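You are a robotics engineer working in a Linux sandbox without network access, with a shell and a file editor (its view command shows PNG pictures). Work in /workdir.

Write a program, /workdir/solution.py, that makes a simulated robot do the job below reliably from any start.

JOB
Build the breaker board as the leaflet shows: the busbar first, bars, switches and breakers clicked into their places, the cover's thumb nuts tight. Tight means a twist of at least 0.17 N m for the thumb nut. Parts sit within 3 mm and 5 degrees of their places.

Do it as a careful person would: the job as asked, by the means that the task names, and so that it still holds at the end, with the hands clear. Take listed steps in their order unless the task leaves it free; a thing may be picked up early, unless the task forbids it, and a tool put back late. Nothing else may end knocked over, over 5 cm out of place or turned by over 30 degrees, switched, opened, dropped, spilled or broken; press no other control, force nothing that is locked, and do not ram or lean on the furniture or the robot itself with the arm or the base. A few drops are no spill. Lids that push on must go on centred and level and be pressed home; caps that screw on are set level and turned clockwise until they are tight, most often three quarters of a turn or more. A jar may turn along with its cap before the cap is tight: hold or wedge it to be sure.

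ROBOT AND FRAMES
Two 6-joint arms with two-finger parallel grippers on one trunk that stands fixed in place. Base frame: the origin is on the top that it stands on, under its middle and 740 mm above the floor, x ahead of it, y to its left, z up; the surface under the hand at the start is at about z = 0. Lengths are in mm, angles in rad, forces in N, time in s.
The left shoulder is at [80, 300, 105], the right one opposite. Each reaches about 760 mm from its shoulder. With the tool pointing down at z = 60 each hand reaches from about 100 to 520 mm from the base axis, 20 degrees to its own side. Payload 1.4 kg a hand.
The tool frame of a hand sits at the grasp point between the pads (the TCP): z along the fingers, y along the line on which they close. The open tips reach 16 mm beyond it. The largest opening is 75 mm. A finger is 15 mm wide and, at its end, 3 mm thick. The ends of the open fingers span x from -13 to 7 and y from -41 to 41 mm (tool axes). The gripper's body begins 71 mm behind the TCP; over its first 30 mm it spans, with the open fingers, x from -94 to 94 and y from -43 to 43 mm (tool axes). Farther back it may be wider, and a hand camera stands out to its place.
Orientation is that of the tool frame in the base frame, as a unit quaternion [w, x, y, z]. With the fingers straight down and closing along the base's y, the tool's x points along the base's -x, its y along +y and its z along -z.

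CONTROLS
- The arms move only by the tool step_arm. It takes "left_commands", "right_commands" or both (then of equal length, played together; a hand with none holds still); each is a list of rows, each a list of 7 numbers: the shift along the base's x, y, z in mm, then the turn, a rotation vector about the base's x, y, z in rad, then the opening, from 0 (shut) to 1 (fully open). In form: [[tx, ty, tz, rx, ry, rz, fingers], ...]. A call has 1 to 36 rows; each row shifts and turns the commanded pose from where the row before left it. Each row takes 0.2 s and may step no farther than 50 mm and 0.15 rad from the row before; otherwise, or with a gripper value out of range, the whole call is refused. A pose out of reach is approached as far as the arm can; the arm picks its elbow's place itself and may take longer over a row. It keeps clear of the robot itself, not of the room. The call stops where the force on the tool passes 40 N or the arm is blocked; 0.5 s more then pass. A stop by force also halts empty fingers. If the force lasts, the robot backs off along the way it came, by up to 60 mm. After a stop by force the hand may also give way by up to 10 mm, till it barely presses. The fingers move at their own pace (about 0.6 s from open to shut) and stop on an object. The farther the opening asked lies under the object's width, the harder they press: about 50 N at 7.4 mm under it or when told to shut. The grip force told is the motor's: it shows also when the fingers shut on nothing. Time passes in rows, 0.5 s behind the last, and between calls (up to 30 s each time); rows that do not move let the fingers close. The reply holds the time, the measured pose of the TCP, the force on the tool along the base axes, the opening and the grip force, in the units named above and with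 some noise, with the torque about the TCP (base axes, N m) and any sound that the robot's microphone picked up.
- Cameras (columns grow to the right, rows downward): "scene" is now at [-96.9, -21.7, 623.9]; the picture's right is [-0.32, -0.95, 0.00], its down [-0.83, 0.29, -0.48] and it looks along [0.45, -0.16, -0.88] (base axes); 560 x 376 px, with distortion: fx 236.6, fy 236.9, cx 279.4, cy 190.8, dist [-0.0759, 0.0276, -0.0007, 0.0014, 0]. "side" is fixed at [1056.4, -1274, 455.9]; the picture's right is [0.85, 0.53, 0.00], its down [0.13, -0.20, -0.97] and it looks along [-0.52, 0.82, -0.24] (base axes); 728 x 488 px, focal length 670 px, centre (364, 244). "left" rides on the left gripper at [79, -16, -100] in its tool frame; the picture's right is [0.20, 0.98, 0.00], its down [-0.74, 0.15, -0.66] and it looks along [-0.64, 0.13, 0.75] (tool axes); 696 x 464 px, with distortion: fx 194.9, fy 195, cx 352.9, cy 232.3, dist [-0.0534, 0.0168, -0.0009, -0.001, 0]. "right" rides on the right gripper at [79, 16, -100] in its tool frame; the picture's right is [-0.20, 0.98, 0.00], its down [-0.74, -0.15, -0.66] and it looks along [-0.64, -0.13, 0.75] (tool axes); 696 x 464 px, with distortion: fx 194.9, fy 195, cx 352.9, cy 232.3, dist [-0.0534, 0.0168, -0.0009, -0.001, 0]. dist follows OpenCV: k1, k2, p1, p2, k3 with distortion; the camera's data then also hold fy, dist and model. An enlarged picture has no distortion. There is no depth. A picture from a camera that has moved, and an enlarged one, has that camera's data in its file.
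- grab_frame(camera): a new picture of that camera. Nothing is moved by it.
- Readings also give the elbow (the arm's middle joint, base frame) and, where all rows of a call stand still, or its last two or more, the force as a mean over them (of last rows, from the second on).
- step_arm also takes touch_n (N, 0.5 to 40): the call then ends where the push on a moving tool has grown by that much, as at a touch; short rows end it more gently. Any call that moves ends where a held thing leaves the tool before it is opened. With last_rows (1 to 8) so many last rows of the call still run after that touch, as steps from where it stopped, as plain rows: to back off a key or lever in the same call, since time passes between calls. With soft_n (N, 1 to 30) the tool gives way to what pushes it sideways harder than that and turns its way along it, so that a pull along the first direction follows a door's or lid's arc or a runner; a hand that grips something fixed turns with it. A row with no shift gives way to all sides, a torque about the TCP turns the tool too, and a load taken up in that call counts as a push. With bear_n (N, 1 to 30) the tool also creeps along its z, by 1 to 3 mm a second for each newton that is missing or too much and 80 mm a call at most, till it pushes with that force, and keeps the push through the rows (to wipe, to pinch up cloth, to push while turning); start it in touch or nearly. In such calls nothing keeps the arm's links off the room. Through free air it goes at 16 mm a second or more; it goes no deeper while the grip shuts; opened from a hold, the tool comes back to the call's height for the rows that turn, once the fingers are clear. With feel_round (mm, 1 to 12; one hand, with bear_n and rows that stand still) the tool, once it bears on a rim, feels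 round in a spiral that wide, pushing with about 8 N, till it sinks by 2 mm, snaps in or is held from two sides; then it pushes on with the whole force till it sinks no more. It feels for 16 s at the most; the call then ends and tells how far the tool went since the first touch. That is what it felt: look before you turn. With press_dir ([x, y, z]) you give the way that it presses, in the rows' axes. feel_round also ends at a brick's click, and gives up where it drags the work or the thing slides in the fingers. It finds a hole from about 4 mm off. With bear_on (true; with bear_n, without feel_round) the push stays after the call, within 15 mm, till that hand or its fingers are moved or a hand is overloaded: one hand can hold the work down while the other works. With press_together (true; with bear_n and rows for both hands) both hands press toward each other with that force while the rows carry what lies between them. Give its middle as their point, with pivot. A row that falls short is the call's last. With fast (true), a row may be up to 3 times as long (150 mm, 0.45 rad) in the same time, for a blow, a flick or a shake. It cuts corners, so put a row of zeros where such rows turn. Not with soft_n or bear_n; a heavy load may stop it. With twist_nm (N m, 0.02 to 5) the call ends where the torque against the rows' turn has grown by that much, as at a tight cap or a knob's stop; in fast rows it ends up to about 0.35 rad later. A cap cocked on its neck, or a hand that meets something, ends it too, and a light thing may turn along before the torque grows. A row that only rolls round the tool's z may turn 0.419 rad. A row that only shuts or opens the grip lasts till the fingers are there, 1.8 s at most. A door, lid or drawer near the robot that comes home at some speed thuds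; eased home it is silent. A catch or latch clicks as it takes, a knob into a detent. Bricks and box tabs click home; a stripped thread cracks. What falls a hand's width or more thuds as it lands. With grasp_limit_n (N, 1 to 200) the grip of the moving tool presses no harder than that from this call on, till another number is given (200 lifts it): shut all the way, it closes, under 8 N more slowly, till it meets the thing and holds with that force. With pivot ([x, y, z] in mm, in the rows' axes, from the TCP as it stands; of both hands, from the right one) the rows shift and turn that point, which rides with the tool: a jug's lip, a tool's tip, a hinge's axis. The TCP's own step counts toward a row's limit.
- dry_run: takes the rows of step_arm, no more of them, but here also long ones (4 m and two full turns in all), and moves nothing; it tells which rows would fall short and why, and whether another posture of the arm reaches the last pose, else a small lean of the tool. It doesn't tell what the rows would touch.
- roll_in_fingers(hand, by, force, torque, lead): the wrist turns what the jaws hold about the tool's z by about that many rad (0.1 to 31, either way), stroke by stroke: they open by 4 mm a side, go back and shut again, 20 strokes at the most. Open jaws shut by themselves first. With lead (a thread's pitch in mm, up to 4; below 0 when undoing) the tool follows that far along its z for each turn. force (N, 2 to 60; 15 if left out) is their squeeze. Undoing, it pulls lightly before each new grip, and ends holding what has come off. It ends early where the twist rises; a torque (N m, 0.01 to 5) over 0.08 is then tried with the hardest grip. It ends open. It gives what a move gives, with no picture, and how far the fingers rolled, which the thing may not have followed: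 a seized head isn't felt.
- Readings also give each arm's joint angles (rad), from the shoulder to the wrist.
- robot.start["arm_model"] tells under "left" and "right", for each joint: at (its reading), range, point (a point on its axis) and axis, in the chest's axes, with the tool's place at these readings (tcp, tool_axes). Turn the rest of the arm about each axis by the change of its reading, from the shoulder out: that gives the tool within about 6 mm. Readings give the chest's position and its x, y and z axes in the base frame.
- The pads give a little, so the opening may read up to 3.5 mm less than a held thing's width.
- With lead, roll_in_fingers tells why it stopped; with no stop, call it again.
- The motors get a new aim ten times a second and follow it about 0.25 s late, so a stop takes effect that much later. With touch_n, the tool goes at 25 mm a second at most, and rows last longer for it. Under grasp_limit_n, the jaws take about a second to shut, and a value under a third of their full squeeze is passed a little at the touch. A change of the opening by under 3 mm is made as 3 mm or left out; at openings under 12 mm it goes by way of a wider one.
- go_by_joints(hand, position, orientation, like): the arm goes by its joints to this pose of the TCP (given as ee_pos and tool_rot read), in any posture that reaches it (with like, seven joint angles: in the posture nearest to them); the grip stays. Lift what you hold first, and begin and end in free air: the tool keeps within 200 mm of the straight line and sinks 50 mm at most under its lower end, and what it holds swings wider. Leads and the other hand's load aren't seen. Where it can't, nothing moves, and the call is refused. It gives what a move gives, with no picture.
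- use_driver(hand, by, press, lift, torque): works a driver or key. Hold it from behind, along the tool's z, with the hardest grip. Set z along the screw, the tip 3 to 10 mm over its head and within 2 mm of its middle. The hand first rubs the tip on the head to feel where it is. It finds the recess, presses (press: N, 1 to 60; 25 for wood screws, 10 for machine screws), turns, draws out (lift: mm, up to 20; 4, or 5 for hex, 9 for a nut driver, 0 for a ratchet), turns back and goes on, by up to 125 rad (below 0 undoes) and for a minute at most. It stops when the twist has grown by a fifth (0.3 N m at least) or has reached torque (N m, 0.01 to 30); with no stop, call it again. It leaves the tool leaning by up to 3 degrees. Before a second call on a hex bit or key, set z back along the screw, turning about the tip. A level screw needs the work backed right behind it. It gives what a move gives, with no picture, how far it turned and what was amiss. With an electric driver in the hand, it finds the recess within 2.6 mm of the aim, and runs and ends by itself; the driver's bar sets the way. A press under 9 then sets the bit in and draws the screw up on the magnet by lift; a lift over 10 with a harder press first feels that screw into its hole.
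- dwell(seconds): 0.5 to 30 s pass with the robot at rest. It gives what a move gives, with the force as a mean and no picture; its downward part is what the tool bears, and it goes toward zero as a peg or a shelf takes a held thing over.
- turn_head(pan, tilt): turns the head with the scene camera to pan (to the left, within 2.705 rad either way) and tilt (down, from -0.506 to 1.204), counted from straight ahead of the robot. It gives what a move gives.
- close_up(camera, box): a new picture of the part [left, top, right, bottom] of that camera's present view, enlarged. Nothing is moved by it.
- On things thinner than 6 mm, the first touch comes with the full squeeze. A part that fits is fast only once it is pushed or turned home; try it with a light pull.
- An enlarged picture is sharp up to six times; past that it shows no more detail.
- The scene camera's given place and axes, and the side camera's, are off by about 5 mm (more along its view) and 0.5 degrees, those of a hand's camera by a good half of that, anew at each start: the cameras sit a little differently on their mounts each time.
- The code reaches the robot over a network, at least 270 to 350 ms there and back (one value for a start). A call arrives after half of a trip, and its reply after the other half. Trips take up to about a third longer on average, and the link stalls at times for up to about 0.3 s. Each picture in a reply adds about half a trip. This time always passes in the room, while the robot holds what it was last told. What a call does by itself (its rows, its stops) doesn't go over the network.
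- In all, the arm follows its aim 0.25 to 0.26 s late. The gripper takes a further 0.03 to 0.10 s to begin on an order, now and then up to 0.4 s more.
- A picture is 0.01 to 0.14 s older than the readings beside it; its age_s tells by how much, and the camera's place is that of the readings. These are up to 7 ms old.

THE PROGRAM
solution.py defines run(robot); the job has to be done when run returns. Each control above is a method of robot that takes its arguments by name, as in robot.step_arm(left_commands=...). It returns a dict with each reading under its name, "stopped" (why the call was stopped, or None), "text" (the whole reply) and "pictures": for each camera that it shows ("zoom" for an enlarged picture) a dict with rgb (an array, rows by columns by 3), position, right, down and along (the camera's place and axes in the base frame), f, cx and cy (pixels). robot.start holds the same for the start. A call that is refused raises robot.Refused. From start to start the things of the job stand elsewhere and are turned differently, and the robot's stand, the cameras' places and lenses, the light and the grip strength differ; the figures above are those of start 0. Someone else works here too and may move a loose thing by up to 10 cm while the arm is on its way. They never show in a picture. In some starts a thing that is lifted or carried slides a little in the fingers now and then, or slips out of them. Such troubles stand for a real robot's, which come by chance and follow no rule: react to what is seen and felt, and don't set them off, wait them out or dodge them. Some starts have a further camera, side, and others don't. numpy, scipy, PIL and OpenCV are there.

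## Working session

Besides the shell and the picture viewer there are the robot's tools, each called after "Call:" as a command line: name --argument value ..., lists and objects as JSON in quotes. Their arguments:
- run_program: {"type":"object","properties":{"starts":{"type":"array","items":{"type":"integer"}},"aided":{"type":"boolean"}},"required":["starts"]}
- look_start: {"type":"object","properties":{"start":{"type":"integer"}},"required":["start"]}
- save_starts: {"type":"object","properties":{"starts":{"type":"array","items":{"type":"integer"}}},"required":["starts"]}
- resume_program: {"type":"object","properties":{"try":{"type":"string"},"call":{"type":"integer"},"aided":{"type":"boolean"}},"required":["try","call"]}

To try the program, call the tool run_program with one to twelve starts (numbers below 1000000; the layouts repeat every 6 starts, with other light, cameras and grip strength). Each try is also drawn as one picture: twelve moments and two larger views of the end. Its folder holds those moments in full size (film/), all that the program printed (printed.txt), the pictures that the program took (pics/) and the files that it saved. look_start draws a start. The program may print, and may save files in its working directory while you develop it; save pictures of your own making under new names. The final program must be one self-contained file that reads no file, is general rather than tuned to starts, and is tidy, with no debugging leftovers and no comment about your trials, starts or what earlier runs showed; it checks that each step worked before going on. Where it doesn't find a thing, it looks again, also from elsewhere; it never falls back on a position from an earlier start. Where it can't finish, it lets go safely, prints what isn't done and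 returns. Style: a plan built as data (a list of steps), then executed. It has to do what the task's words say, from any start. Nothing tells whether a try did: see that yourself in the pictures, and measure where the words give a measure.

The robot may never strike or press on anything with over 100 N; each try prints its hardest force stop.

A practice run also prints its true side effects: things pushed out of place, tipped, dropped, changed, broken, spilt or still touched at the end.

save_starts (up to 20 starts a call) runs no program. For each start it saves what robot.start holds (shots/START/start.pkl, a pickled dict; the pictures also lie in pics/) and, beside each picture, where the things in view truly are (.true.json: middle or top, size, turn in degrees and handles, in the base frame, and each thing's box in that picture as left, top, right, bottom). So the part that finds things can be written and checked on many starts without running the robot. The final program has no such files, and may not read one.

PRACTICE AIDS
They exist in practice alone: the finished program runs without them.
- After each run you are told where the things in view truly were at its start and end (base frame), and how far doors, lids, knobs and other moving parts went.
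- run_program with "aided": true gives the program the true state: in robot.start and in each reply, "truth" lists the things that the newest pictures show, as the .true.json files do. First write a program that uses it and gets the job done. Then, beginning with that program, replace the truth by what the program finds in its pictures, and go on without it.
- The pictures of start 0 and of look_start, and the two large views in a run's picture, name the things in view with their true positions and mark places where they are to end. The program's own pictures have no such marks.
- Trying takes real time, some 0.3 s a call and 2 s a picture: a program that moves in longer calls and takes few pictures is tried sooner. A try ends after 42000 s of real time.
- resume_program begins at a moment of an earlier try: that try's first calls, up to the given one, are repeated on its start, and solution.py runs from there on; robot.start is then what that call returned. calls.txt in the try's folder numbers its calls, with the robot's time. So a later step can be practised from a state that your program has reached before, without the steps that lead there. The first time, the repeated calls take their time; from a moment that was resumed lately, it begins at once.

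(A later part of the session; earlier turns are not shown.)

```bash
cd /workdir && cat src/f_world.py src/dd_find.py
```

```text
# ---------------------------------------------------------------- what stands where

WORK_AREA = ((-50, -650), (900, 350))
TABLE_SAMPLES = table_grid((100, -500), (600, 200), 10).reshape(-1, 3)
HEAD_POSES = [(-0.3, 1.05), (-0.7, 0.95), (0.2, 0.95)]
MAP_CELL = 10


class Thing:
    """A rigid thing, where it is thought to be, and how surely."""

    def __init__(self, kind, T, shifts, turns):
        self.kind, self.shape = kind, kind.shape
        self.in_hand, self.shifted, self.hemmed_in, self.on_board = None, False, False, False
        self.rest_at(T, shifts, turns)

    def rest_at(self, T, shifts, turns):
        """It rests at this pose, give or take so many mm and degrees along the table."""
        self.T, self.cov = T, doubt((shifts, shifts, min(shifts, 0.3)), (min(turns, 0.2), min(turns, 0.2), turns))

    def upright(self):
        return self.T[2, 2] > 0.8

    def corners(self, margin=0.0):
        spans = zip(self.shape.low - margin, self.shape.high + margin)
        return apply(self.T, list(itertools.product(*spans)))

    def regions(self, margin):
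        """What to enlarge to see it well: all of a small thing, both ends of a long one."""
        if self.shape.high[0] < 50:
            return [self.corners(margin)]
        spans = list(zip(self.shape.low - margin, self.shape.high + margin))[1:]
        return [apply(self.T, list(itertools.product((end - 25, end + 25), *spans))) for end in (-75, 75)]


class World:
    """The things on the table and the two arms."""

    def __init__(self, robot, wanted):
        self.robot = robot
        self.arms = [Arm(robot, side) for side in ('right', 'left')]
        self.arms[0].home[0] -= 1.1 * self.arms[0].chain.axes[0][2]     # it rests swung out of the head's view
        self.stand = stand_shape()
        self.wanted = collections.Counter(wanted)   # the loose things by kind
        self.board, self.fixed, self.loose = None, [], []
        self.built = []                             # the names and places of the parts that are built in
        self.handled = set()                        # the names of the parts that were reached for, and may have fallen
        self.head, self.elbow_room = None, None     # where the head's camera is, and a map of the free table
        self.blanks = []                            # the poses of things that were not found or reached there
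        self.mishaps = []                           # the sides and tool poses of moves that went wrong

    def bodies(self, *leave_out):
        return [(self.stand, np.eye(4))] + [(t.shape, t.T) for t in self.fixed + self.loose if t not in leave_out]

    def hiding(self, *things):
        """All that may stand between a camera and these things."""
        return self.bodies(*things) + [body for arm in self.arms for body in arm.bodies()]

    def handiest(self, tool):
        return max(self.arms, key=lambda arm: arm.room(tool))

    def missing(self):
        return self.wanted - collections.Counter(t.kind.name for t in self.loose)

    def build_in(self, thing, place, merge):
        """A part has reached its place on the board; a merged one becomes part of the board's shape."""
        self.loose.remove(thing)
        self.handled.discard(thing.kind.name)
        self.wanted[thing.kind.name] -= 1
        self.built.append((thing.kind.name, place))
        if merge:
            self.board.shape = Shape(self.board.shape.solids + [s.shifted(place) for s in thing.shape.solids], 3.0)
        else:
            thing.rest_at(self.board.T @ shift(*place), 0.5, 0.3)
            self.fixed.append(thing)

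    # ---- looking over the table

    def head_view(self, pan, tilt):
        self.robot.turn_head(pan=pan, tilt=tilt)
        view = panorama(self.robot, 'scene')
        view.even_out(TABLE_SAMPLES)
        return view

    def find_fixed(self, view):
        """The leaflet and the board. The board's pose as the head sees it defines the frame of all else."""
        for kind in (KINDS['leaflet'], KINDS['board']):
            if not any(t.kind is kind for t in self.fixed):
                fits = spot(view, kind, kind.rests[0], WORK_AREA, self.hiding())
                log('find', kind.name, [round(f.score, 2) for f in fits])  #DBG
                if fits and fits[0].score > kind.least_afar:
                    self.fixed.append(Thing(kind, kind.levelled(fits[0].T), 0.02, 0.01))
        self.board = next((t for t in self.fixed if t.kind.name == 'board'), None)

    def find_loose(self, view):
        """First what stands upright, then what may have fallen over."""
        for fallen, kind in itertools.product((False, True), KINDS.values()):
            while self.missing()[kind.name] and (fallen or kind.name not in self.handled):
                thing = self.find_one(view, kind, kind.rests if fallen else kind.rests[:1], fallen and self.handled)
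                if thing is None:
                    break
                self.loose.append(thing)

    def find_one(self, view, kind, rests, may_lean):
        """The thing that fits best on the table, unless one that leans on something fits clearly better."""
        def best(raised):
            fits = [f for rest in rests for f in spot(view, kind, rest, WORK_AREA, self.hiding(), raised)]
            log('find', kind.name, raised, [(round(f.score, 2), f.T[:3, 3].round().tolist(), f.T[2, :3].round(1).tolist()) for f in best_first(fits)[:3]])  #DBG
            fits = [f for f in fits if f.score > kind.least_afar and self.may_stand(kind, f.T[:3, 3])]
            return max(fits, key=self.credit, default=None)

        flat, turns = best(0), 1.5 if kind.folds < 3 else 12
        to_beat = max(0.55, self.credit(flat) + 0.12 if flat else 0)
        for leaning in map(best, (12, 45, 85) if may_lean and to_beat < 0.75 else ()):
            if leaning and self.credit(leaning) > to_beat:
                thing = Thing(kind, leaning.T, 4, turns)
                thing.cov += doubt((0, 0, 2.5), (3, 3, 1.5))
                return thing
        return flat and Thing(kind, kind.levelled(flat.T), 4, turns)

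    def distance_out(self, points):
        """How far out from the nearer arm's foot these points lie."""
        return np.min([np.linalg.norm((points - arm.chain.points[0])[..., :2], axis=-1) for arm in self.arms], axis=0)

    def may_stand(self, kind, point):
        """Whether a part could be at this point: off the robot's own feet, and about within its reach."""
        return self.stand.distance(point[None])[0] > 8 and self.distance_out(point) < 700 + kind.shape.radius

    def credit(self, fit):
        """A match counts for less where a hand has looked or reached for the like in vain."""
        return fit.score * 0.5 ** sum(np.linalg.norm(gap(fit.T, T)[0]) < 25 for T in self.blanks)

    def map_table(self, view):
        """Notes how far each place is from the table's edges and from things that are no part of the job."""
        self.head, places = view.T[:3, 3], table_grid(*WORK_AREA, MAP_CELL)
        hidden = ~in_sight(places.reshape(-1, 3), self.head, self.bodies())
        known = cv2.dilate(hidden.reshape(places.shape[:2]).astype(np.uint8), np.ones((3, 3)))
        free = np.pad(cv2.medianBlur((bare_table(view, places) | known).astype(np.uint8), 3), 1)
        self.elbow_room = MAP_CELL * cv2.distanceTransform(free, cv2.DIST_L2, 3)[1:-1, 1:-1]

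    def open_table(self, from_edges, from_things, *leave_out):
        """Points of the table within reach that are so far from its edges and from the things on it."""
        places = table_grid(*WORK_AREA, MAP_CELL)[::3, ::3][self.elbow_room[::3, ::3] > from_edges]
        room = np.min([shape.distance(apply(inv(T), places + z * UP))
                       for shape, T in self.bodies(*leave_out) for z in (8, 60)], axis=0)
        return places[(room > from_things) & (self.distance_out(places) < 620)]

    def shun(self, point):
        """Nothing more is to be put down round this point."""
        apart = np.linalg.norm(table_grid(*WORK_AREA, MAP_CELL) - point, axis=2)
        self.elbow_room = np.minimum(self.elbow_room, apart - 40)

    def survey(self):
        """Finds everything anew; what stays missing is sought with the head turned elsewhere."""
        self.loose = [thing for thing in self.loose if thing.on_board]
        for head in HEAD_POSES:
            view = self.head_view(*head)
            self.find_fixed(view)
            self.find_loose(view)
            if head is HEAD_POSES[0]:
                self.map_table(view)
            if len(self.fixed) > 1 and not self.missing():
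                return

    # ---- measuring with the hands' cameras

    def find_mount(self, arm):
        """Measures where the hand's camera sits, by the open fingers in its picture."""
        fingers, T = fingers_shape(arm.opening, 1.0), arm.tool()
        views = arm.snap(apply(T, [(0, -40, 20), (0, 40, 20), (0, 0, -35)]), most=3.5)
        cov = doubt(3.5, 0.05) + doubt(0, 0.25, views[0].T[:3, 3] - T[:3, 3])
        starts = [T] + search(views[0], fingers, [T], cov, 16)
        rough = [fit_pose(views[:1], fingers, T, cov, start=S, reaches=(12, 8, 5, 3)) for S in starts]
        fit = best_first(fit_pose(views[1:], fingers, T, cov, start=f.T, reaches=(8, 5, 3)) for f in rough)[0]
        if fit.score > 0.3:
            arm.mount = inv(fit.T) @ views[0].T
        log('mount', arm.side, round(fit.score, 2), arm.mount[:3, 3])  #DBG
        return fit.score > 0.3

    def match(self, views, thing, cov, guesses=()):
        """Fits a thing near its expected pose; where that is unsure, several matches are weighed."""
        shape, others, wide = thing.shape, self.hiding(thing), views[0]
        far = np.linalg.norm(apply(thing.T, shape.middle) - wide.T[:3, 3])
        blur = math.sqrt(np.trace(cov[:3, :3])) / far
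        fit_in = lambda some, start, *reaches: fit_pose(some, shape, thing.T, cov, others, start, reaches, 600)
        starts = [thing.T, *guesses]
        if blur * wide.focal[0] > 3:
            radius = int(2.5 * blur * wide.focal[0])
            aside = vec(1.2 * blur * far, 0, 0)
            ring = [moved(thing.T, rot(UP * k * math.pi / 4) @ aside) for k in range(8) if radius > 40]
            slid = search(wide, shape, starts + ring, cov, min(40, radius), others, 6 if ring else 3)
            fits = best_first(fit_in([wide], T, 10, 6, 3) for T in starts + slid)
            starts = [thing.T] + [f.T for f in fits[:2]]
            for view in views[1:2] if shape.radius < 70 else ():
                starts += search(view, shape, [thing.T], cov, min(70, int(2.5 * blur * view.focal[0])), others, 2)
            fits = best_first(fit_in(views, T, 10, 6, 4, 3) for T in distinct(starts))
            if fits and thing.kind.period:
                starts = [fits[0].T @ shift(k * thing.kind.period, 0, 0) for k in (-2, -1, 1, 2)]
                fits += best_first(fit_in(views, T, 7, 4, 3) for T in starts)
            if len(fits) > 1:
                misses = [np.concatenate(gap(thing.T, f.T)) for f in fits]
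                doubts = 4 * discord(wide, shape, [f.T for f in fits], others)
                doubts += [miss @ np.linalg.solve(cov, miss) / 120 for miss in misses]
                fits = [fits[np.argmax(np.exp(-doubts) * [f.score for f in fits])]]
        else:
            fits = best_first(fit_in([wide], T, 5, 3) for T in starts)
            fits = best_first(fit_in(views, f.T, 7, 4, 3) for f in fits[:1])
        log('   match', thing.kind.name, [(round(f.score, 2), f.count) for f in fits[:1]], fits and d6(thing.T, fits[0].T))  #DBG
        return fits[0] if fits and fits[0].score > thing.kind.least_near else None

    def sight(self, arm, views, thing):
        """Finds a resting thing in the hand's pictures, and corrects both its pose and the arm's errors."""
        H = arm.influence(thing.T[:3, 3])
        prior = H @ arm.spread @ H.T + thing.cov
        fit = self.match(views, thing, prior)
        if fit is None:
            return None
        loose, sharp = np.linalg.inv(prior), np.linalg.inv(fit.cov)
        temper = np.linalg.inv(np.eye(6) + (sharp - loose) @ doubt(0.12, 0.08))
        after = np.linalg.inv(loose + temper @ (sharp - loose))
        offset = after @ temper @ sharp @ np.concatenate(gap(thing.T, fit.T))
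        if offset @ loose @ offset > 60 and thing in self.loose:
            log('   surprise', round(offset @ loose @ offset))  #DBG
            return None
        gain = arm.spread @ H.T @ loose
        arm.errors -= gain @ offset
        arm.spread -= gain @ (prior - after) @ gain.T
        own = thing.cov @ loose @ offset
        thing.T = moved(thing.T, own[:3], own[3:])
        if arm.held:
            arm.held.T = arm.tool() @ arm.held.in_hand
        for view in views:
            view.T = arm.tool() @ arm.mount
        return fit

    def sight_held(self, arm, views, slip, guesses=()):
        """Measures how the held thing sits between the fingers; it may have slid by about 2 * slip mm."""
        thing, T = arm.held, arm.tool()
        axes = np.kron(np.eye(2), T[:3, :3])
        pivot = T[:3, :3].T @ (apply(T, (0, 0, 10)) - thing.T[:3, 3])
        cov = axes @ doubt((2 * slip, 0.7, 2 * slip), (1.0, 3 * slip, 1.0), pivot) @ axes.T
        fit = self.match(views, thing, cov, guesses)
        if fit:
            thing.T, thing.in_hand = fit.T, inv(T) @ fit.T
        return fit


# ---------------------------------------------------------------- finding things on the table

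def table_grid(low, high, step, z=0.0):
    x, y = np.meshgrid(*(np.arange(a, b, step) for a, b in zip(low, high)))
    return np.stack([x, y, np.full(x.shape, z)], -1)


def best_first(fits):
    return sorted((f for f in fits if f.count >= 20), key=lambda f: -f.score)


def distinct(poses):
    return [T for k, T in enumerate(poses) if all(np.linalg.norm(gap(T, other)[0]) > 1 for other in poses[:k])]


def rays_over(view, shape, T):
    """Rays spread evenly over the part of a view where a body may show, and the colours found there."""
    eye, middle = view.T[:3, 3], apply(T, shape.middle)
    right = unit(np.cross(middle - eye, view.T[:3, 1]))
    across = np.array([right, unit(np.cross(middle - eye, right))]) * shape.radius
    points = middle + table_grid((-1, -1), (1, 1), 0.025).reshape(-1, 3)[:, :2] @ across
    pixels = view.project(points)
    rays = (points - eye) / np.linalg.norm(points - eye, axis=1, keepdims=True)
    inside = view.inside(pixels)
    return rays[inside], view.sample(pixels[None])[0][inside]


def presence(view, shape, T, others):
    """From 0 to 1, whether enough of a body is in sight, and looks more like it than like the table."""
    rays, found = rays_over(view, shape, T)
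    _, colour, _, owner = cast([(shape, T), *others], view.T[:3, 3], rays)
    whole, seen = (cast([(shape, T)], view.T[:3, 3], rays)[3] == 0).sum(), (owner == 0).sum()
    alike = (colour_gap(found, colour) < colour_gap(found, vec(*TABLE))) & (owner == 0)
    return min(1.0, alike.sum() / (0.55 * seen + 3)) * min(1.0, seen / (0.7 * whole + 1))


def discord(view, shape, poses, others):
    """For each of a body's poses, the share of the picture thereabouts that would look otherwise than it does."""
    eye = view.T[:3, 3]
    points = np.vstack([apply(T, shape.skin[::len(shape.skin) // 500 + 1]) for T in poses])
    points = points[view.inside(view.project(points))]
    if not len(points):
        return np.zeros(len(poses))
    found, rays = view.sample(view.project(points)[None])[0], points - eye
    rays /= np.linalg.norm(rays, axis=1, keepdims=True)
    expected = (cast([(shape, T), *others], eye, rays)[1] for T in poses)
    return vec(*(np.minimum(1, colour_gap(found, colours) / 0.35 ** 2).mean() for colours in expected))


def way_round(view, shape, T, others):
    """Near 1 if a nearly symmetric body looks as it should at the pose T, near -1 if it is turned half round."""
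    rays, found = rays_over(view, shape, T)
    this, other = (cast([(shape, P), *others], view.T[:3, 3], rays) for P in (T, T @ turn(0, 0, math.pi)))
    seen = (this[3] == 0) | (other[3] == 0)
    if seen.sum() < 50 or ((this[3] == 0) & (other[3] == 0)).sum() < 0.88 * seen.sum():
        return 0.0
    this, other, found = (np.log(colours[seen] + 25) for colours in (this[1], other[1], found))
    found -= (this + other) / 2
    found -= np.median(found, axis=0)
    return float(2 * (found * (this - other)).sum() / (((this - other) ** 2).sum() + 1))


def bare_table(view, places):
    """Which places show the table's tint in an evened view, in light or in shade."""
    pixels = view.project(places)
    return (tint_gap(view.sample(pixels), vec(*TABLE)) < 0.13 ** 2) & view.inside(pixels)


def table_outline(view, area):
    """A function that tells how far points lie inside the largest stretch of bare table."""
    places = table_grid(*area, 10)
    _, labels, stats, _ = cv2.connectedComponentsWithStats(cv2.medianBlur(bare_table(view, places).astype(np.uint8), 3))
    sides = ConvexHull(places[labels == 1 + stats[1:, cv2.CC_STAT_AREA].argmax()][:, :2]).equations
    return lambda points: -(points[..., :2] @ sides[:, :2].T + sides[:, 2]).max(-1)


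def seeds(view, sign, height, area, others, count):
    """Places at this height over the table where a patch of the sign's colour stands out."""
    step = max(2.0, sign.size / 8)
    places = table_grid(*area, step, height)
    pixels = view.project(places)
    liking = (likeness(view.sample(pixels), sign.colour) * view.inside(pixels)).astype(np.float32)
    liking *= table_outline(view, area)(places) > 35 - sign.size
    lit = liking > 0.05
    rays = places[lit] - view.T[:3, 3]
    reach = cast(others, view.T[:3, 3], rays / np.linalg.norm(rays, axis=1, keepdims=True))[0]
    liking[lit] *= reach > np.linalg.norm(rays, axis=1) + 12
    inner, outer = (cv2.GaussianBlur(liking, (0, 0), k * sign.size / step, borderType=cv2.BORDER_CONSTANT)
                    for k in (1, 2))
    merit = inner - outer
    peaks = np.flatnonzero((merit == cv2.dilate(merit, np.ones((7, 7)))) & (merit > max(0.15 * merit.max(), 0.005)))
    return places.reshape(-1, 3)[peaks[np.argsort(-merit.flat[peaks])[:count]]]


def propped(shape, T, eye, others):
    """The pose slid along the line of sight till the body just touches the table or another body."""
    along = unit(apply(T, shape.middle) - eye)
    for _ in range(6):
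        T = moved(T, along * min(height_of(shape, T), *(separation(shape, T, *other, 30) for other in others)))
    return T


def spot(view, kind, rest, area, others, raised=0):
    """The best fit of the kind, in one of its rests, at each likely place of an evened view; the best first.

    If it is sought raised by so many mm, it may lean on whatever is there.
    """
    shape, sign, fits, eye = kind.shape, kind.signs[0 if rest is kind.rests[0] else -1], [], view.T[:3, 3]
    level, patch = doubt((30, 30, 0.5), (0.3, 0.3, 8)), apply(rest, sign.middle)
    cov, reaches = (level + doubt(0, (10, 10, 0)), (7, 5, 4, 3)) if raised else (level, (5, 3))
    for seed in seeds(view, sign, patch[2] + raised, area, others, 8 if raised else 5):
        pixel = max(shape.radius / 35, np.linalg.norm(seed - eye) / view.focal[0])
        slide = int(max(8, min(1.2 * sign.size / pixel, 24)))
        near = view.towards(seed, pixel, int(1.6 * shape.radius / pixel) + slide + 10)
        poses = [flat_pose(*seed[:2], yaw) @ shift(-patch[0], -patch[1], raised) @ rest for yaw in kind.yaws(rest)]
        rough = [fit_pose([near], shape, T, cov, others, reaches=reaches, most=300).T
                 for T in search(near, shape, poses, level, slide, others, 4)]
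        polish = lambda T: fit_pose([view], shape, propped(shape, T, eye, others) if raised else T, cov, others,
                                    reaches=(7, 4, 3), most=500)
        fine = best_first(map(polish, rough))
        if fine and kind.folds == 1:
            both = best_first([fine[0], polish(fine[0].T @ turn(0, 0, math.pi))])
            fine = sorted(both, key=lambda f: -f.score - 0.2 * way_round(view, shape, f.T, others))
        for fit in fine[:1]:
            fit = polish(polish(fit.T).T)
            fit.score *= presence(view, shape, fit.T, others)
            if all(separation(shape, fit.T, *other, 0) > -6 for other in others):
                fits.append(fit)
    inside = table_outline(view, area)
    return best_first(fit for fit in fits if inside(apply(fit.T, shape.skin)).max() > 15)


def way_it_lies(view, kind, T, others):
    """The pose T, turned over into another rest if the facets in a close view clearly show that one."""
    shape, middle, base = kind.facets, apply(T, kind.shape.middle), height_of(kind.shape, T)
    cov, near, fits = doubt((10, 10, 2), (1, 1, 8)), view.towards(middle, 0.4, 100), []
    for rest in kind.rests:
        poses = [flat_pose(*middle[:2], yaw, base) @ rest for yaw in kind.yaws(rest)]
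        rough = [fit_pose([near], shape, P, cov, others, reaches=(5, 3), most=300).T
                 for P in search(near, shape, poses, cov, 40, others, 4)]
        fits += best_first(fit_pose([view], shape, P, cov, others, reaches=(7, 4, 3), most=500) for P in rough)
    alike = lambda fit: fit.T[:3, 2] @ T[:3, 2] > 0.99
    best = max(fits, key=lambda fit: fit.score + 0.08 * alike(fit), default=None)
    log('   lies', [(round(f.score, 2), round(math.degrees(math.acos(np.clip(f.T[2, 2], -1, 1))))) for f in best_first(fits)[:6]], best and alike(best))  #DBG
    if best is None or best.score < 0.45 or alike(best):
        return T
    lying = kind.levelled(min((best.T @ twin for twin in kind.twins), key=lambda P: np.linalg.norm(gap(T, P)[1])))
    return moved(lying, np.r_[(middle - apply(lying, shape.middle))[:2], base])
```

```bash
cd /workdir && cat src/g_plan.py src/cc_kinds.py
```

```text
# ---------------------------------------------------------------- finding grasps, free places and ways

APPROACH = 45.0
JAW_PLAY, TIGHT_PLAY = 16.0, 7.0
JOINT_STEP = vec(0.05, 0.05, 0.07, 0.1, 0.1, 0.1)   # how finely a way is checked, rad


def nearness(shape, T, bodies, enough):
    """The distance from a posed shape to the bodies and to the table, up to 'enough'."""
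    for other, at in bodies:
        enough = separation(shape, T, other, at, enough)
    return enough


def shortfall(value, least, ample):
    """A cost that grows from 0 to 4 as a margin shrinks from ample to the least that will do."""
    return math.inf if value < least else 4 * max(0.0, (ample - value) / (ample - least))


def bulk_room(world, arm, q):
    """How near the forearm and the wrist come to anything at the angles q."""
    middles, radii = arm.bulk(q)
    low = (middles[:, 2] - radii).min()
    return min(low, *((shape.distance(apply(inv(T), middles)) - radii).min()
                      for shape, T in world.bodies(arm.held) if apply(T, shape.middle)[2] + shape.radius > low - 30))


def posture_cost(world, arm, q, tool):
    """How near a posture comes to the other arm at rest, to tall things, and to poses where something went wrong."""
    other = next(a for a in world.arms if a is not arm)
    apart = np.linalg.norm(arm.skeleton(q)[:, None] - other.skeleton(other.home), axis=2).min()
    misses = [gap(tool, T) for side, T in world.mishaps if side == arm.side]
    failures = sum(np.linalg.norm(d) < 30 and np.linalg.norm(w) < 0.3 for d, w in misses)
    cost = shortfall(apart, 165, 200) + shortfall(bulk_room(world, arm, q), 8, 22)
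    return cost + (3 * failures if failures < 2 else math.inf)


def pick_cost(world, arm, thing, T, grasp):
    """How awkward it is to take the thing, or to leave it, at the pose T with this grasp."""
    tool = T @ grasp.T
    q = arm.angles(tool) if grasp.suits(T) else None
    cost = shortfall(arm.chain.room(q), 0.03, 0.15)
    if cost == math.inf:
        return cost
    back = tool @ shift(0, 0, -APPROACH)
    cost += shortfall(arm.room(back, q), 0.02, 0.06)
    cost += posture_cost(world, arm, q, tool)
    if cost == math.inf:
        return cost
    others, palm = world.bodies(thing), palm_shape(arm.side)
    fingers = fingers_shape(round(grasp.width + JAW_PLAY))
    for at in (tool, back):
        cost += shortfall(nearness(fingers, at, others, 8), 2.5, 8)
        cost += shortfall(nearness(palm, at, others + [(thing.shape, T)], min(20, height_of(palm, at))), 6, 20)
    skin = apply(T, thing.shape.skin[::len(thing.shape.skin) // 30 + 1])
    return cost + shortfall(in_sight(skin, (back @ arm.mount)[:3, 3], others).mean(), 0.3, 0.85)


def seat_cost(world, arm, thing, tool, width, approach):
    """How awkward it is to work at this pose of the tool, and to come to it from so far away."""
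    q, above = arm.angles(tool), moved(tool, approach)
    cost = shortfall(arm.chain.room(q), 0.06, 0.25)
    if cost < math.inf:
        cost += shortfall(arm.room(above, q), 0.03, 0.1)
    if cost < math.inf:
        others = world.bodies(thing)
        cost += shortfall(nearness(palm_shape(arm.side), tool, others, 18), 6, 18)
        cost += shortfall(nearness(fingers_shape(round(width + 8)), tool, others, 0.5), 0, 0.5)
    return cost


Option = collections.namedtuple('Option', 'cost arm grasp start end')


def cheapest(options):
    return min((o for o in options if o.cost < math.inf), key=lambda o: o.cost, default=None)


def fittings(world, thing, seat, approach):
    """The arms and grasps with which a thing can be put into its place, the best first."""
    found = []
    for arm, grasp in itertools.product(world.arms, thing.kind.fitting):
        ends = [seat @ twin for twin in thing.kind.twins]
        found.append(cheapest(Option(grasp.cost + seat_cost(world, arm, thing, end @ grasp.T, grasp.width, approach),
                                     arm, grasp, None, end) for end in ends))
    return sorted(filter(None, found), key=lambda o: o.cost)


def taking(world, thing, T, option):
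    """The option with the best of the thing's like poses at T to start from."""
    return cheapest(option._replace(cost=option.cost + pick_cost(world, option.arm, thing, T @ twin, option.grasp),
                                    start=T @ twin) for twin in thing.kind.twins)


def direct_move(world, thing, options):
    best = None
    for option in options:
        if best is None or option.cost < best.cost:
            best = cheapest(filter(None, [best, taking(world, thing, thing.T, option)]))
    return best


def free_places(world, thing):
    """Points of the table with room for the thing, in the head's sight and well off its pole, the nearest first."""
    places = world.open_table(np.linalg.norm(thing.shape.high[:2]) + 10, thing.shape.high[:2].min() + 30, thing)
    places = places[in_sight(places + 8 * UP, world.head, world.bodies(thing)) & (np.linalg.norm(places, axis=1) > 145)]
    for other in world.loose:
        if other.hemmed_in and other is not thing:
            places = places[np.linalg.norm(places - other.T[:3, 3], axis=1) > 190]
    return places[np.argsort(np.linalg.norm(places - thing.T[:3, 3], axis=1))]


def best_place(world, thing, holds, rest, next_holds, worst):
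    """The best hold and free place to put a thing into one of its rests, and to take it again from there.

    Taking it again counts with 'worst' at the most, so that a place from which that fails may serve as a stage.
    """
    best, tried = Option(math.inf, None, None, None, None), 0
    shoulder = (next_holds or holds)[0].arm.chain.points[0]
    for place in free_places(world, thing):
        out = place - shoulder
        if not 190 < np.linalg.norm(out[:2]) < 480:
            continue
        for swing in sorted(np.arange(-6, 7) / 2, key=abs):
            end = flat_pose(*place[:2], math.atan2(out[1], out[0]) + swing) @ rest
            cost = shortfall(nearness(thing.shape, end, world.bodies(thing), 40), 18, 40) + tried / 10
            cost += np.linalg.norm(place - thing.T[:3, 3]) / 150
            cost += 0 if thing.upright() else shortfall(np.linalg.norm(place), 0, 300)
            if cost < math.inf and next_holds:
                resting = thing.kind.levelled(end)
                cost += min(worst, *(2 * pick_cost(world, o.arm, thing, resting, o.grasp) for o in next_holds))
            for hold in holds:
                if cost + hold.cost < best.cost:
                    total = cost + hold.cost + pick_cost(world, hold.arm, thing, end, hold.grasp)
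                    total += shortfall(600 - np.linalg.norm((place - hold.arm.chain.points[0])[:2]), 0, 100)
                    best = min(best, hold._replace(cost=total, end=end), key=lambda o: o.cost)
        tried += 1
        if best.cost < holds[0].cost + tried / 10:
            break
    return cheapest([best])


def setting_down(world, thing, holds, then=()):
    """How to put a thing down: upright for the options 'then', or else lying so that it can be stood up next."""
    kind = thing.kind
    for rest in kind.rests:
        if rest is not kind.rests[0]:
            then = [Option(0, arm, grasp, None, None) for arm in world.arms for grasp in kind.moving
                    if grasp.suits(rest) and any(map(grasp.suits, kind.landings(kind.rests[0])))]
        for landing in kind.landings(rest):
            usable = sorted((hold for hold in holds if hold.grasp.suits(landing)), key=lambda o: o.cost)[:6]
            move = usable and best_place(world, thing, usable, landing, then, math.inf if thing.upright() else 25)
            if move or thing.upright() and then:
                return move or None


def shifting_move(world, thing, then=()):
    """A move that brings the thing to where the options 'then' can take it, or a stage nearer to that."""
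    holds = [taking(world, thing, thing.T, Option(grasp.cost, arm, grasp, None, None))
             for grasp in thing.kind.moving for arm in world.arms]
    return setting_down(world, thing, list(filter(None, holds)), then)


def clearing_move(world, thing):
    """The nearest neighbour of a thing that can be shifted away from it, and the move that does so."""
    thing.hemmed_in = True
    apart = lambda other: np.linalg.norm(gap(other.T, thing.T)[0])
    for other in sorted((t for t in world.loose if t is not thing and apart(t) < 190), key=apart):
        move = shifting_move(world, other)
        if move:
            return move, other
    return None, None


def clearance(world, arm, q, enough=30.0):
    """How near the arm at the angles q, and its load, come to anything."""
    T = arm.tool(q)
    moving = [(fingers_shape(round(arm.grip if arm.held is None else arm.opening)), T), (palm_shape(arm.side), T)]
    if arm.held:
        moving.append((arm.held.shape, T @ arm.held.in_hand))
    others = world.bodies(arm.held) + [body for a in world.arms if a is not arm for body in a.bodies()]
    for shape, at in moving:
        enough = nearness(shape, at, others, min(enough, height_of(shape, at)))
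    return min(enough, bulk_room(world, arm, q))


def way_up(arm, q, height):
    """The joint angles on the way straight up to a height; the tool leans outward where it must."""
    T = arm.tool(q)
    route, lean = [q], 0.0
    count = math.ceil((height - T[2, 3]) / 20)
    for k in range(count):
        while True:
            goal = moved(T, UP * (height - T[2, 3]) * (k + 1) / count, np.cross(UP, arm.inward(T)) * lean)
            q = arm.angles(goal, route[-1])
            if arm.chain.room(q) > min(0.06, arm.chain.room(route[0])):
                break
            lean += 0.035
            if lean > 1.0:
                return None
        route.append(q)
    return route


def way_across(start, end):
    return list(np.linspace(start, end, int(np.abs((end - start) / JOINT_STEP).max()) + 2))


def straightened(route, free):
    """The route with its corners cut wherever the shorter way is free."""
    done, rest = route[:1], route[1:]
    while rest:
        far = next((i for i in range(len(rest) - 1, 0, -1) if all(map(free, way_across(done[-1], rest[i])))), 0)
        done, rest = done + way_across(done[-1], rest[far])[1:], rest[far + 1:]
    return done


def detour(world, arm, end, margins):
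    """A way to the angles 'end' through a tight spot: branches grow from both ends at random till two of them meet."""
    ends, chance = (arm.q, end), np.random.default_rng(0)
    room = min(0.04, *map(arm.chain.room, ends)) - 0.01

    def free(q):
        need = min(20, *(margin - 1 + 3 * np.abs((q - e) / JOINT_STEP).max() for margin, e in zip(margins, ends)))
        return arm.chain.room(q) > room and clearance(world, arm, q, need) >= need

    corners = [*ends, np.r_[arm.q[0], arm.home[1:]]]
    trees = [[[q]] for q in ends]
    for k in range(600):
        aim = chance.uniform(np.min(corners, axis=0) - 0.5, np.max(corners, axis=0) + 0.5)
        for tree in trees[::1 if k % 2 else -1]:
            branch = min(tree, key=lambda branch: np.linalg.norm((branch[-1] - aim) / JOINT_STEP))
            tree.append(branch + list(itertools.takewhile(free, way_across(branch[-1], aim)[1:])))
            aim = tree[-1][-1]
        if np.allclose(trees[0][-1][-1], trees[1][-1][-1]):
            log('   detour', k)  #DBG
            return straightened(trees[0][-1] + trees[1][-1][::-1], free)
    return None


def way_to(world, arm, end):
    """Up, across and down to the joint angles 'end', along the lowest way that keeps clear of everything."""
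    margins = [min(22, clearance(world, arm, q)) for q in (arm.q, end)]
    lowest, ways = min(arm.tool()[2, 3], arm.tool(end)[2, 3]), []
    for height in (0, 70, 95, 120, 145, 170, 200, 230, 260, 300):
        if 0 < height < lowest + 8:
            continue
        up, down = way_up(arm, arm.q, height), way_up(arm, end, height)
        if not (up and down):
            continue
        across = way_across(up[-1], down[-1])
        needs = [(q, min(22, margins[0] + 3 * k, margins[1] + 3 * (len(across) - 1 - k))) for k, q in enumerate(across)]
        needs += [(q, margin - 2) for route, margin in zip((up, down), margins) for q in route[1:-1]]
        spare = min(clearance(world, arm, q, need + 1) - need for q, need in needs)
        ways.append((spare, up[1:-1] + across + down[-2::-1]))
        if spare > -1:
            break
    spare, route = max(ways, key=lambda way: way[0], default=(-math.inf, None))
    log('   travel', arm.side, arm.tool(end)[:3, 3].round(), 'height', height, 'spare', round(spare, 1), 'margins', np.round(margins))  #DBG
    if spare < -6:
        route = detour(world, arm, end, margins) or (route if spare > -12 else None)
    if route is None:
        raise Trouble('there is no free way')
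    return route


def lookout(world, points):
    """The arm and the tool's pose from which a hand's camera sees the most of these points, and which it sees well."""
    outlooks, reaches, rolls = [], ((260, 0), (400, 0.35), (480, 0.55), (560, 0.8)), (0, 1.2, -1.2, 1.9, -1.9)
    for arm, bearing, (radius, tilt), roll in itertools.product(world.arms, np.arange(-6, 7) / 4, reaches, rolls):
        frame = flat_pose(*arm.chain.points[0][:2], bearing)
        tool = frame @ pose(rot((0, -tilt, 0)) @ FINGERS_DOWN @ rot((0, 0, roll)), (radius, 0, 160))
        q = arm.angles(tool)
        if arm.chain.room(q) > 0.05 and posture_cost(world, arm, q, tool) < 4 and clearance(world, arm, q) > 25:
            eye, hand = tool @ arm.mount, [(fingers_shape(round(arm.opening)), tool), (palm_shape(arm.side), tool)]
            ahead = apply(inv(eye), points)
            seen = (np.abs(ahead[:, :2]) < ahead[:, 2:] * (1.4, 0.9)).all(1) & (np.linalg.norm(ahead, axis=1) < 450)
            seen &= in_sight(points, eye[:3, 3], hand) & in_sight(points, eye[:3, 3] * (1, 1, 0.6), world.bodies())
            outlooks.append((arm, tool, seen))
    return max(outlooks, key=lambda outlook: outlook[2].sum())


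def travel(world, arm, end):
    if arm.chain.room(end) < 0:
        raise Trouble('the hand does not reach there')
    for _ in range(2):
        arm.play(arm.lead(way_to(world, arm, end)), rest=3)
        d, w = gap(arm.tool(), arm.tool(end))
        if np.linalg.norm(d) < 25 and np.linalg.norm(w) < 0.12:
            return
    raise Trouble('the arm was stopped on its way')


# ---------------------------------------------------------------- kinds of things and ways to hold them

UP = vec(0, 0, 1)
FINGERS_DOWN = np.diag([-1.0, 1.0, -1.0])
ON_SIDE = turn(math.pi / 2, 0, 0)


class Grasp:
    """The tool's pose in a thing's frame, from the place of the fingertips and three angles in degrees.

    The tilt is about the line on which the jaws close; a lean sets the jaws askew to the faces.
    All are given for the thing turned as in 'lying'.
    """

    def __init__(self, tip, width, yaw, tilt, lean, cost, lying=np.eye(4)):
        yaw_, tilt_, lean_ = np.radians((yaw, tilt, lean))
        R = rot((0, 0, yaw_)) @ rot((lean_, 0, 0)) @ rot((0, -tilt_, 0)) @ FINGERS_DOWN
        self.T = inv(lying) @ pose(R, tip) @ shift(0, 0, -FINGERTIP)
        self.width, self.lean, self.cost = width, lean_, cost

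    def suits(self, T):
        """Whether the hand stays above the table with the thing at the pose T."""
        tool = T @ self.T
        return height_of(fingers_shape(round(self.width)), tool) > 0.5 and height_of(palm_shape('right'), tool) > 6


def grasps(tips, width, tilts, yaws=(0,), leans=(0,), cost=0.0, lying=np.eye(4)):
    """All combinations; the first tilt is the best one."""
    return [Grasp(tip, width, yaw, tilt, lean, cost + abs(tilt - tilts[0]) / 4 + abs(lean) / 2, lying)
            for tip in tips for yaw in yaws for tilt in tilts for lean in leans]


Sign = collections.namedtuple('Sign', 'colour middle size')


class Kind:
    """A kind of thing.

    signs: patches of a telling colour; the first serves when it stands upright, the last when it has fallen over.
    least: the least scores of a true match, as the head and as a hand sees it.
    folds: how many turns about its z leave it the same.
    fitting: the grasps with which it can be put into its place; moving: more that serve to shift it or stand it up.
    falls: the quarter turns about its x and y after which it can lie on the table.
    period: the distance at which a pattern on it repeats along x.
    pushing: where the fingertips go to press it home when it stands in its place.
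    topple: how far it may be tipped about its x when it is let go, rad.
    facets: its shape as lit from above, for a thing whose outline is alike in all its rests.
    """

    def __init__(self, name, shape, signs, least, folds=1, fitting=(), moving=(), falls=(), period=0.0, pushing=None,
                 topple=0.0, facets=None):
        self.name, self.shape, self.signs, self.folds = name, shape, signs, folds
        self.least_afar, self.least_near = least
        self.period, self.pushing, self.topple, self.facets = period, pushing, topple, facets
        self.fitting, self.moving = fitting, [*fitting, *moving]
        self.twins = [turn(0, 0, k * math.tau / folds) for k in range(folds)]
        self.rests = [np.eye(4)] + [self.on_table(turn(x * math.pi / 2, y * math.pi / 2, 0)) for x, y in falls]

    def on_table(self, T):
        return moved(T, -np.r_[apply(T, self.shape.middle)[:2], height_of(self.shape, T)])

    def yaws(self, rest):
        """The turns about the upright that make a difference to it in one of its rests."""
        return np.arange(0, math.tau / (self.folds if abs(rest[2, 2]) > 0.9 else 1) - 0.1, math.radians(10))

    def landings(self, rest):
        """The poses from which it settles into a rest; a low thing leaves the hand no room to roll it all the way."""
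        return [rest] + [self.on_table(turn(way * self.topple, 0, 0) @ rest) for way in (1, -1) if self.topple]

    def levelled(self, T):
        """The pose nearest to T in which it rests on the table."""
        rest = max((rest @ twin for rest in self.rests for twin in self.twins), key=lambda R: R[2, :3] @ T[2, :3])
        frame = T @ inv(rest)
        return flat_pose(*frame[:2, 3], yaw_of(frame)) @ rest


def module_kind(name, colour, slots):
    half, tilts = slots * PITCH / 2 - 0.3, (6, 0, 13, 20, 28, -8, 36, 44)
    top = Sign(PAINT['red'], (0, -8, 71), 9) if colour == 'black' else Sign(PAINT[colour], (0, 0, 60), 14)
    off_neighbour = lambda tilt: max(-1.5, 9.5 - half + 16 * math.tan(math.radians(tilt)))
    fitting = [Grasp((off_neighbour(tilt), 0, 50), 44.8, 0, tilt, 0, abs(tilt - 4) / 4)
               for tilt in (4, -3, 10, 15, 20, 28) if off_neighbour(tilt) < 5.5]
    moving = grasps([(0, 0, 46)], 2 * half, tilts + (52, -44), (90, -90), cost=1)
    moving += grasps([(0, 0, 30)], 2 * half, (80, 92, 68, -80, -92), (90, -90), cost=6)
    for yaw, way in ((0, 1), (180, -1)):
        moving += grasps([(-1.5 * way, 0, 50)], 44.8, tilts, (yaw,), cost=0.5)
        moving += grasps([(2.5 * way, 0, 55)], 44.8, (58, 62, 75, 88, 100, 112), (yaw,), cost=6)
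        moving += grasps([(-2.5 * way, 0, 57)], 44.8, (-53, -47, -70, -82, -94), (yaw,), cost=6)
        for side in (1, -1):
            moving += grasps([(23 * side, 35 * way, -2.5)], 46, (4, 14, 26, 38), (90 * way,), cost=8,
                             lying=turn(0, side * math.pi / 2, 0))
    return Kind(name, module_shape(colour, slots), [top, Sign(WHITE, (0, 0, 24), 26)], (0.45, 0.2), 1, fitting, moving,
                [(0, 1), (0, -1), (1, 0), (-1, 0)], pushing=Grasp((0, 0, 46), 58, 0, 4, 0, 0))


def bar_kind(name, colour, seen_as):
    """Lying on its side, it is stood up by the ends of its brass."""
    tilts = (12, 6, 18, 24, 30, 0, 36, 42)
    moving = grasps([(-3, 0, 5), (-26, 0, 5), (22, 0, 5)], 12, tilts, cost=1)
    moving += grasps([(-3, 0, 7), (-26, 0, 7)], 12, tilts, leans=(-12, 12, -22, 22), cost=2)
    moving += grasps([(-3, -10, -2), (-24, -10, -2)], 19.5, tilts, (0, 180), cost=6, lying=ON_SIDE)
    moving += grasps([(-3, -10, -0.5)], 19.5, tilts, (0, 180), (-12, 12), cost=6, lying=ON_SIDE)
    moving += grasps([(0, -20, -2.4)], 69.5, (40,), (90,), cost=2, lying=ON_SIDE)
    moving += grasps([(0, -16.8, -1.9)], 69.5, (-30,), (-90,), lying=ON_SIDE)
    return Kind(name, bar_shape(colour), [Sign(seen_as, (0, 0, 7), 18)], (0.06, 0.2), 2,
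                grasps([(-3, 0, 5)], 12, tilts[:4]), moving, [(1, 0)], SCREW_PITCH, Grasp((0, 0, 19), 0, 0, 10, 0, 0),
                topple=0.25)


def busbar_kind():
    tilts = (10, 4, 16, 22, 28, 34, 40)
    return Kind('busbar', busbar_shape(), [Sign((150, 80, 45), (0, 0, 10), 35)], (0.2, 0.2), 2,
                grasps([(-3, 0, 4)], 7, tilts[:4]),
                grasps([(-3, 0, 4), (-45, 0, 4), (40, 0, 4)], 7, tilts, cost=1)
                + grasps([(-3, 0, 6), (-45, 0, 6)], 7, tilts, leans=(-12, 12), cost=2), period=PITCH)


def cover_kind():
    tilts = (18, 24, 30, 36, 42, 48, 54, 60)
    return Kind('cover', cover_shape(), [Sign(WHITE, (0, 0, 50), 65)], (0.5, 0.33), 1,
                grasps([(-3, -47.5, 67.5)], 14, tilts[:3]),
                grasps([(-3, -47.5, 68)], 14, tilts, cost=1) + grasps([(-24, -47.5, 68)], 14, tilts, cost=4)
                + grasps([(3, -47.5, 68)], 14, tilts, (180,), cost=1))


def nut_kind():
    """Lying on its edge, its side or its top, it is rolled back between the jaws, a quarter turn at a time."""
    rolling = []
    for way, roll in itertools.product((1, -1), (56, 50, 62, 148, 142, 154, 24, 38, 76, 90, 104, 118, 168)):
        tilt = 4 - way * roll
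        tip = (0, 3 * way * math.sin(math.radians(tilt)), 10.7 - 3 * math.cos(math.radians(tilt)))
        rolling.append(Grasp(tip, NUT_WIDTH, 90 * way, tilt, 0, 6))
    return Kind('thumb nut', nut_shape(MATT), [Sign((40, 42, 48), (0, 0, 11), 9)], (0.52, 0.38), 12,
                grasps([(0, 0, 6)], NUT_WIDTH, (4, 10, 16, 22, 28, 34, 40)), rolling, [(0.54, 0), (1, 0), (2, 0)],
                topple=0.4, facets=nut_shape(finish((90, 90, 95), 0.4)))


KINDS = {kind.name: kind for kind in [
    Kind('leaflet', leaflet_shape(), [Sign(WHITE, (0, -55, 80), 100)], (0.35, 0.2)),
    Kind('board', board_shape(), [Sign((135, 135, 135), (0, 0, 12), 60)], (0.25, 0.18)),
    cover_kind(), module_kind('orange safety switch', 'orange', 2), module_kind('black main switch', 'black', 2),
    *(module_kind(colour + ' breaker', colour, 1) for colour in ('red', 'yellow', 'blue', 'green')),
    busbar_kind(), bar_kind('blue neutral bar', 'blue', (40, 75, 140)),
    bar_kind('green earth bar', 'green', (45, 105, 62)), nut_kind()]}
```

```bash
cd /workdir && ls runs | tail -14; grep -nE "TROUBLE|MOVE|DROP|drop" runs/061_start132/log.txt | cut -c1-200 | head -80
```

```text
055_start309
055_start310
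055_start311
056_start303
057_start303
058_start303
059_start309
060_start309
061_start132
061_start133
061_start134
061_start135
061_start136
061_start137
39:[18] MOVE busbar [ 422.6 -418.2] right cost 0.0 tip [-3.  0.  4.] tilt 10 lean 0 w 7 direct
79:[70] MOVE blue neutral bar [ 475.7 -346.4] right cost 3.1 tip [-3.  0.  5.] tilt 12 lean 0 w 12 direct
123:[122] MOVE green earth bar [ 575.3 -429.9] right cost 8.8 tip [-26.   0.   5.] tilt 18 lean 0 w 12 [ 520. -410.]
145:[154] MOVE green earth bar [ 518.7 -411. ] right cost 0.0 tip [-3.  0.  5.] tilt 12 lean 0 w 12 direct
183:[193] MOVE black main switch [319.  133.7] left cost 4.0 tip [-2.  0. 50.] tilt 4 lean 0 w 45 [220.  70.]
202:[218] MOVE black main switch [218.1  71.8] right cost 0.0 tip [-2.  0. 50.] tilt 4 lean 0 w 45 direct
249:[274] MOVE orange safety switch [ 203.5 -248. ] right cost 0.0 tip [-2.  0. 50.] tilt 4 lean 0 w 45 direct
263:[297] DROPPED orange safety switch [ -53. -135.  161.]
264:[297] TROUBLE practice: let go
277:[312] MOVE orange safety switch [ 289.7 -241.4] right cost 14.0 tip [-2.  0. 55.] tilt 75 lean 0 w 45 [ 288.2 -416.1]
302:[351] MOVE orange safety switch [ 285.1 -415.7] right cost 8.3 tip [-2.  0. 57.] tilt 53 lean 0 w 45 [ 280. -440.]
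322:[381] MOVE orange safety switch [ 276.7 -448.5] right cost 0.0 tip [-2.  0. 50.] tilt 4 lean 0 w 45 direct
363:[435] MOVE red breaker [211.1 -64.7] right cost 0.1 tip [ 2.  0. 50.] tilt 4 lean 0 w 45 direct
378:[448] DROPPED red breaker [-158.  -28.  177.]
379:[448] TROUBLE practice: let go
391:[462] MOVE red breaker [210.4 -56.5] left cost 16.1 tip [-2.  0. 57.] tilt 70 lean 0 w 45 [204.6 -83.7]
413:[485] MOVE red breaker [207.3 -82.4] left cost 14.5 tip [-2.  0. 57.] tilt 53 lean 0 w 45 [220.  10.]
437:[514] MOVE red breaker [211.5   2.1] right cost 0.0 tip [ 2.  0. 50.] tilt 4 lean 0 w 45 direct
481:[565] MOVE yellow breaker [112.6  34.7] left cost 2.3 tip [ 2.  0. 50.] tilt 4 lean 0 w 45 [130.  70.]
499:[589] MOVE yellow breaker [127.4  72.8] right cost 0.9 tip [ 2.  0. 50.] tilt 4 lean 0 w 45 direct
514:[609] DROPPED yellow breaker [-129.   43.  174.]
515:[609] TROUBLE practice: let go
527:[623] MOVE yellow breaker [360.3  -8.1] left cost 13.9 tip [ -3. -35.  23.] tilt 90 lean 0 w 46 [219.   33.1]
548:[647] MOVE yellow breaker [217.3  32.9] right cost 14.4 tip [-2.  0. 57.] tilt 53 lean 0 w 45 [ 250. -230.]
582:[692] TROUBLE the yellow breaker is not where it was
609:[728] MOVE yellow breaker [465.8 -87.5] right cost 20.6 tip [  3. -35.  23.] tilt 90 lean 0 w 46 [ 423.8 -408.4]
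636:[764] MOVE yellow breaker [ 421.8 -408.7] right cost 8.1 tip [ 2.  0. 57.] tilt 53 lean 0 w 45 [ 430. -410.]
656:[790] MOVE yellow breaker [ 429.6 -406.9] right cost 0.7 tip [ 2.  0. 50.] tilt 4 lean 0 w 45 direct
702:[848] MOVE green breaker [303.3  48.8] left cost 14.6 tip [ -3. -35.  23.] tilt 90 lean 0 w 46 [137.  129.2]
724:[873] MOVE yellow breaker [313.2  51.5] left cost 10.1 tip [ -3. -35.  23.] tilt 90 lean 0 w 46 [332.   69.8]
727:[876] TROUBLE the yellow breaker is not where it was
746:[901] MOVE green breaker [127.3 131.4] left cost 9.0 tip [-2.  0. 55.] tilt 58 lean 0 w 45 [310.  40.]
753:[911] TROUBLE the fingers do not get round the green breaker
758:[915] TROUBLE the arm was stopped on its way
778:[942] MOVE green breaker [129.6 130.8] left cost 10.5 tip [ 2.  0. 55.] tilt 58 lean 0 w 45 [310.  40.]
780:[942] TROUBLE there is no free way
798:[964] MOVE green breaker [126.9 131.4] left cost 15.5 tip [ 2.  0. 50.] tilt 36 lean 0 w 45 [310. 220.]
800:[964] TROUBLE there is no free way
818:[986] MOVE green breaker [129.5 130.9] left cost 10.5 tip [ -3. -35.  23.] tilt 90 lean 0 w 46 [332.   69.8]
840:[1011] MOVE yellow breaker [137.1 131.1] left cost 13.3 tip [ -3. -35.  23.] tilt 90 lean 0 w 46 [184.  106.6]
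843:[1014] TROUBLE the yellow breaker is not where it was
```

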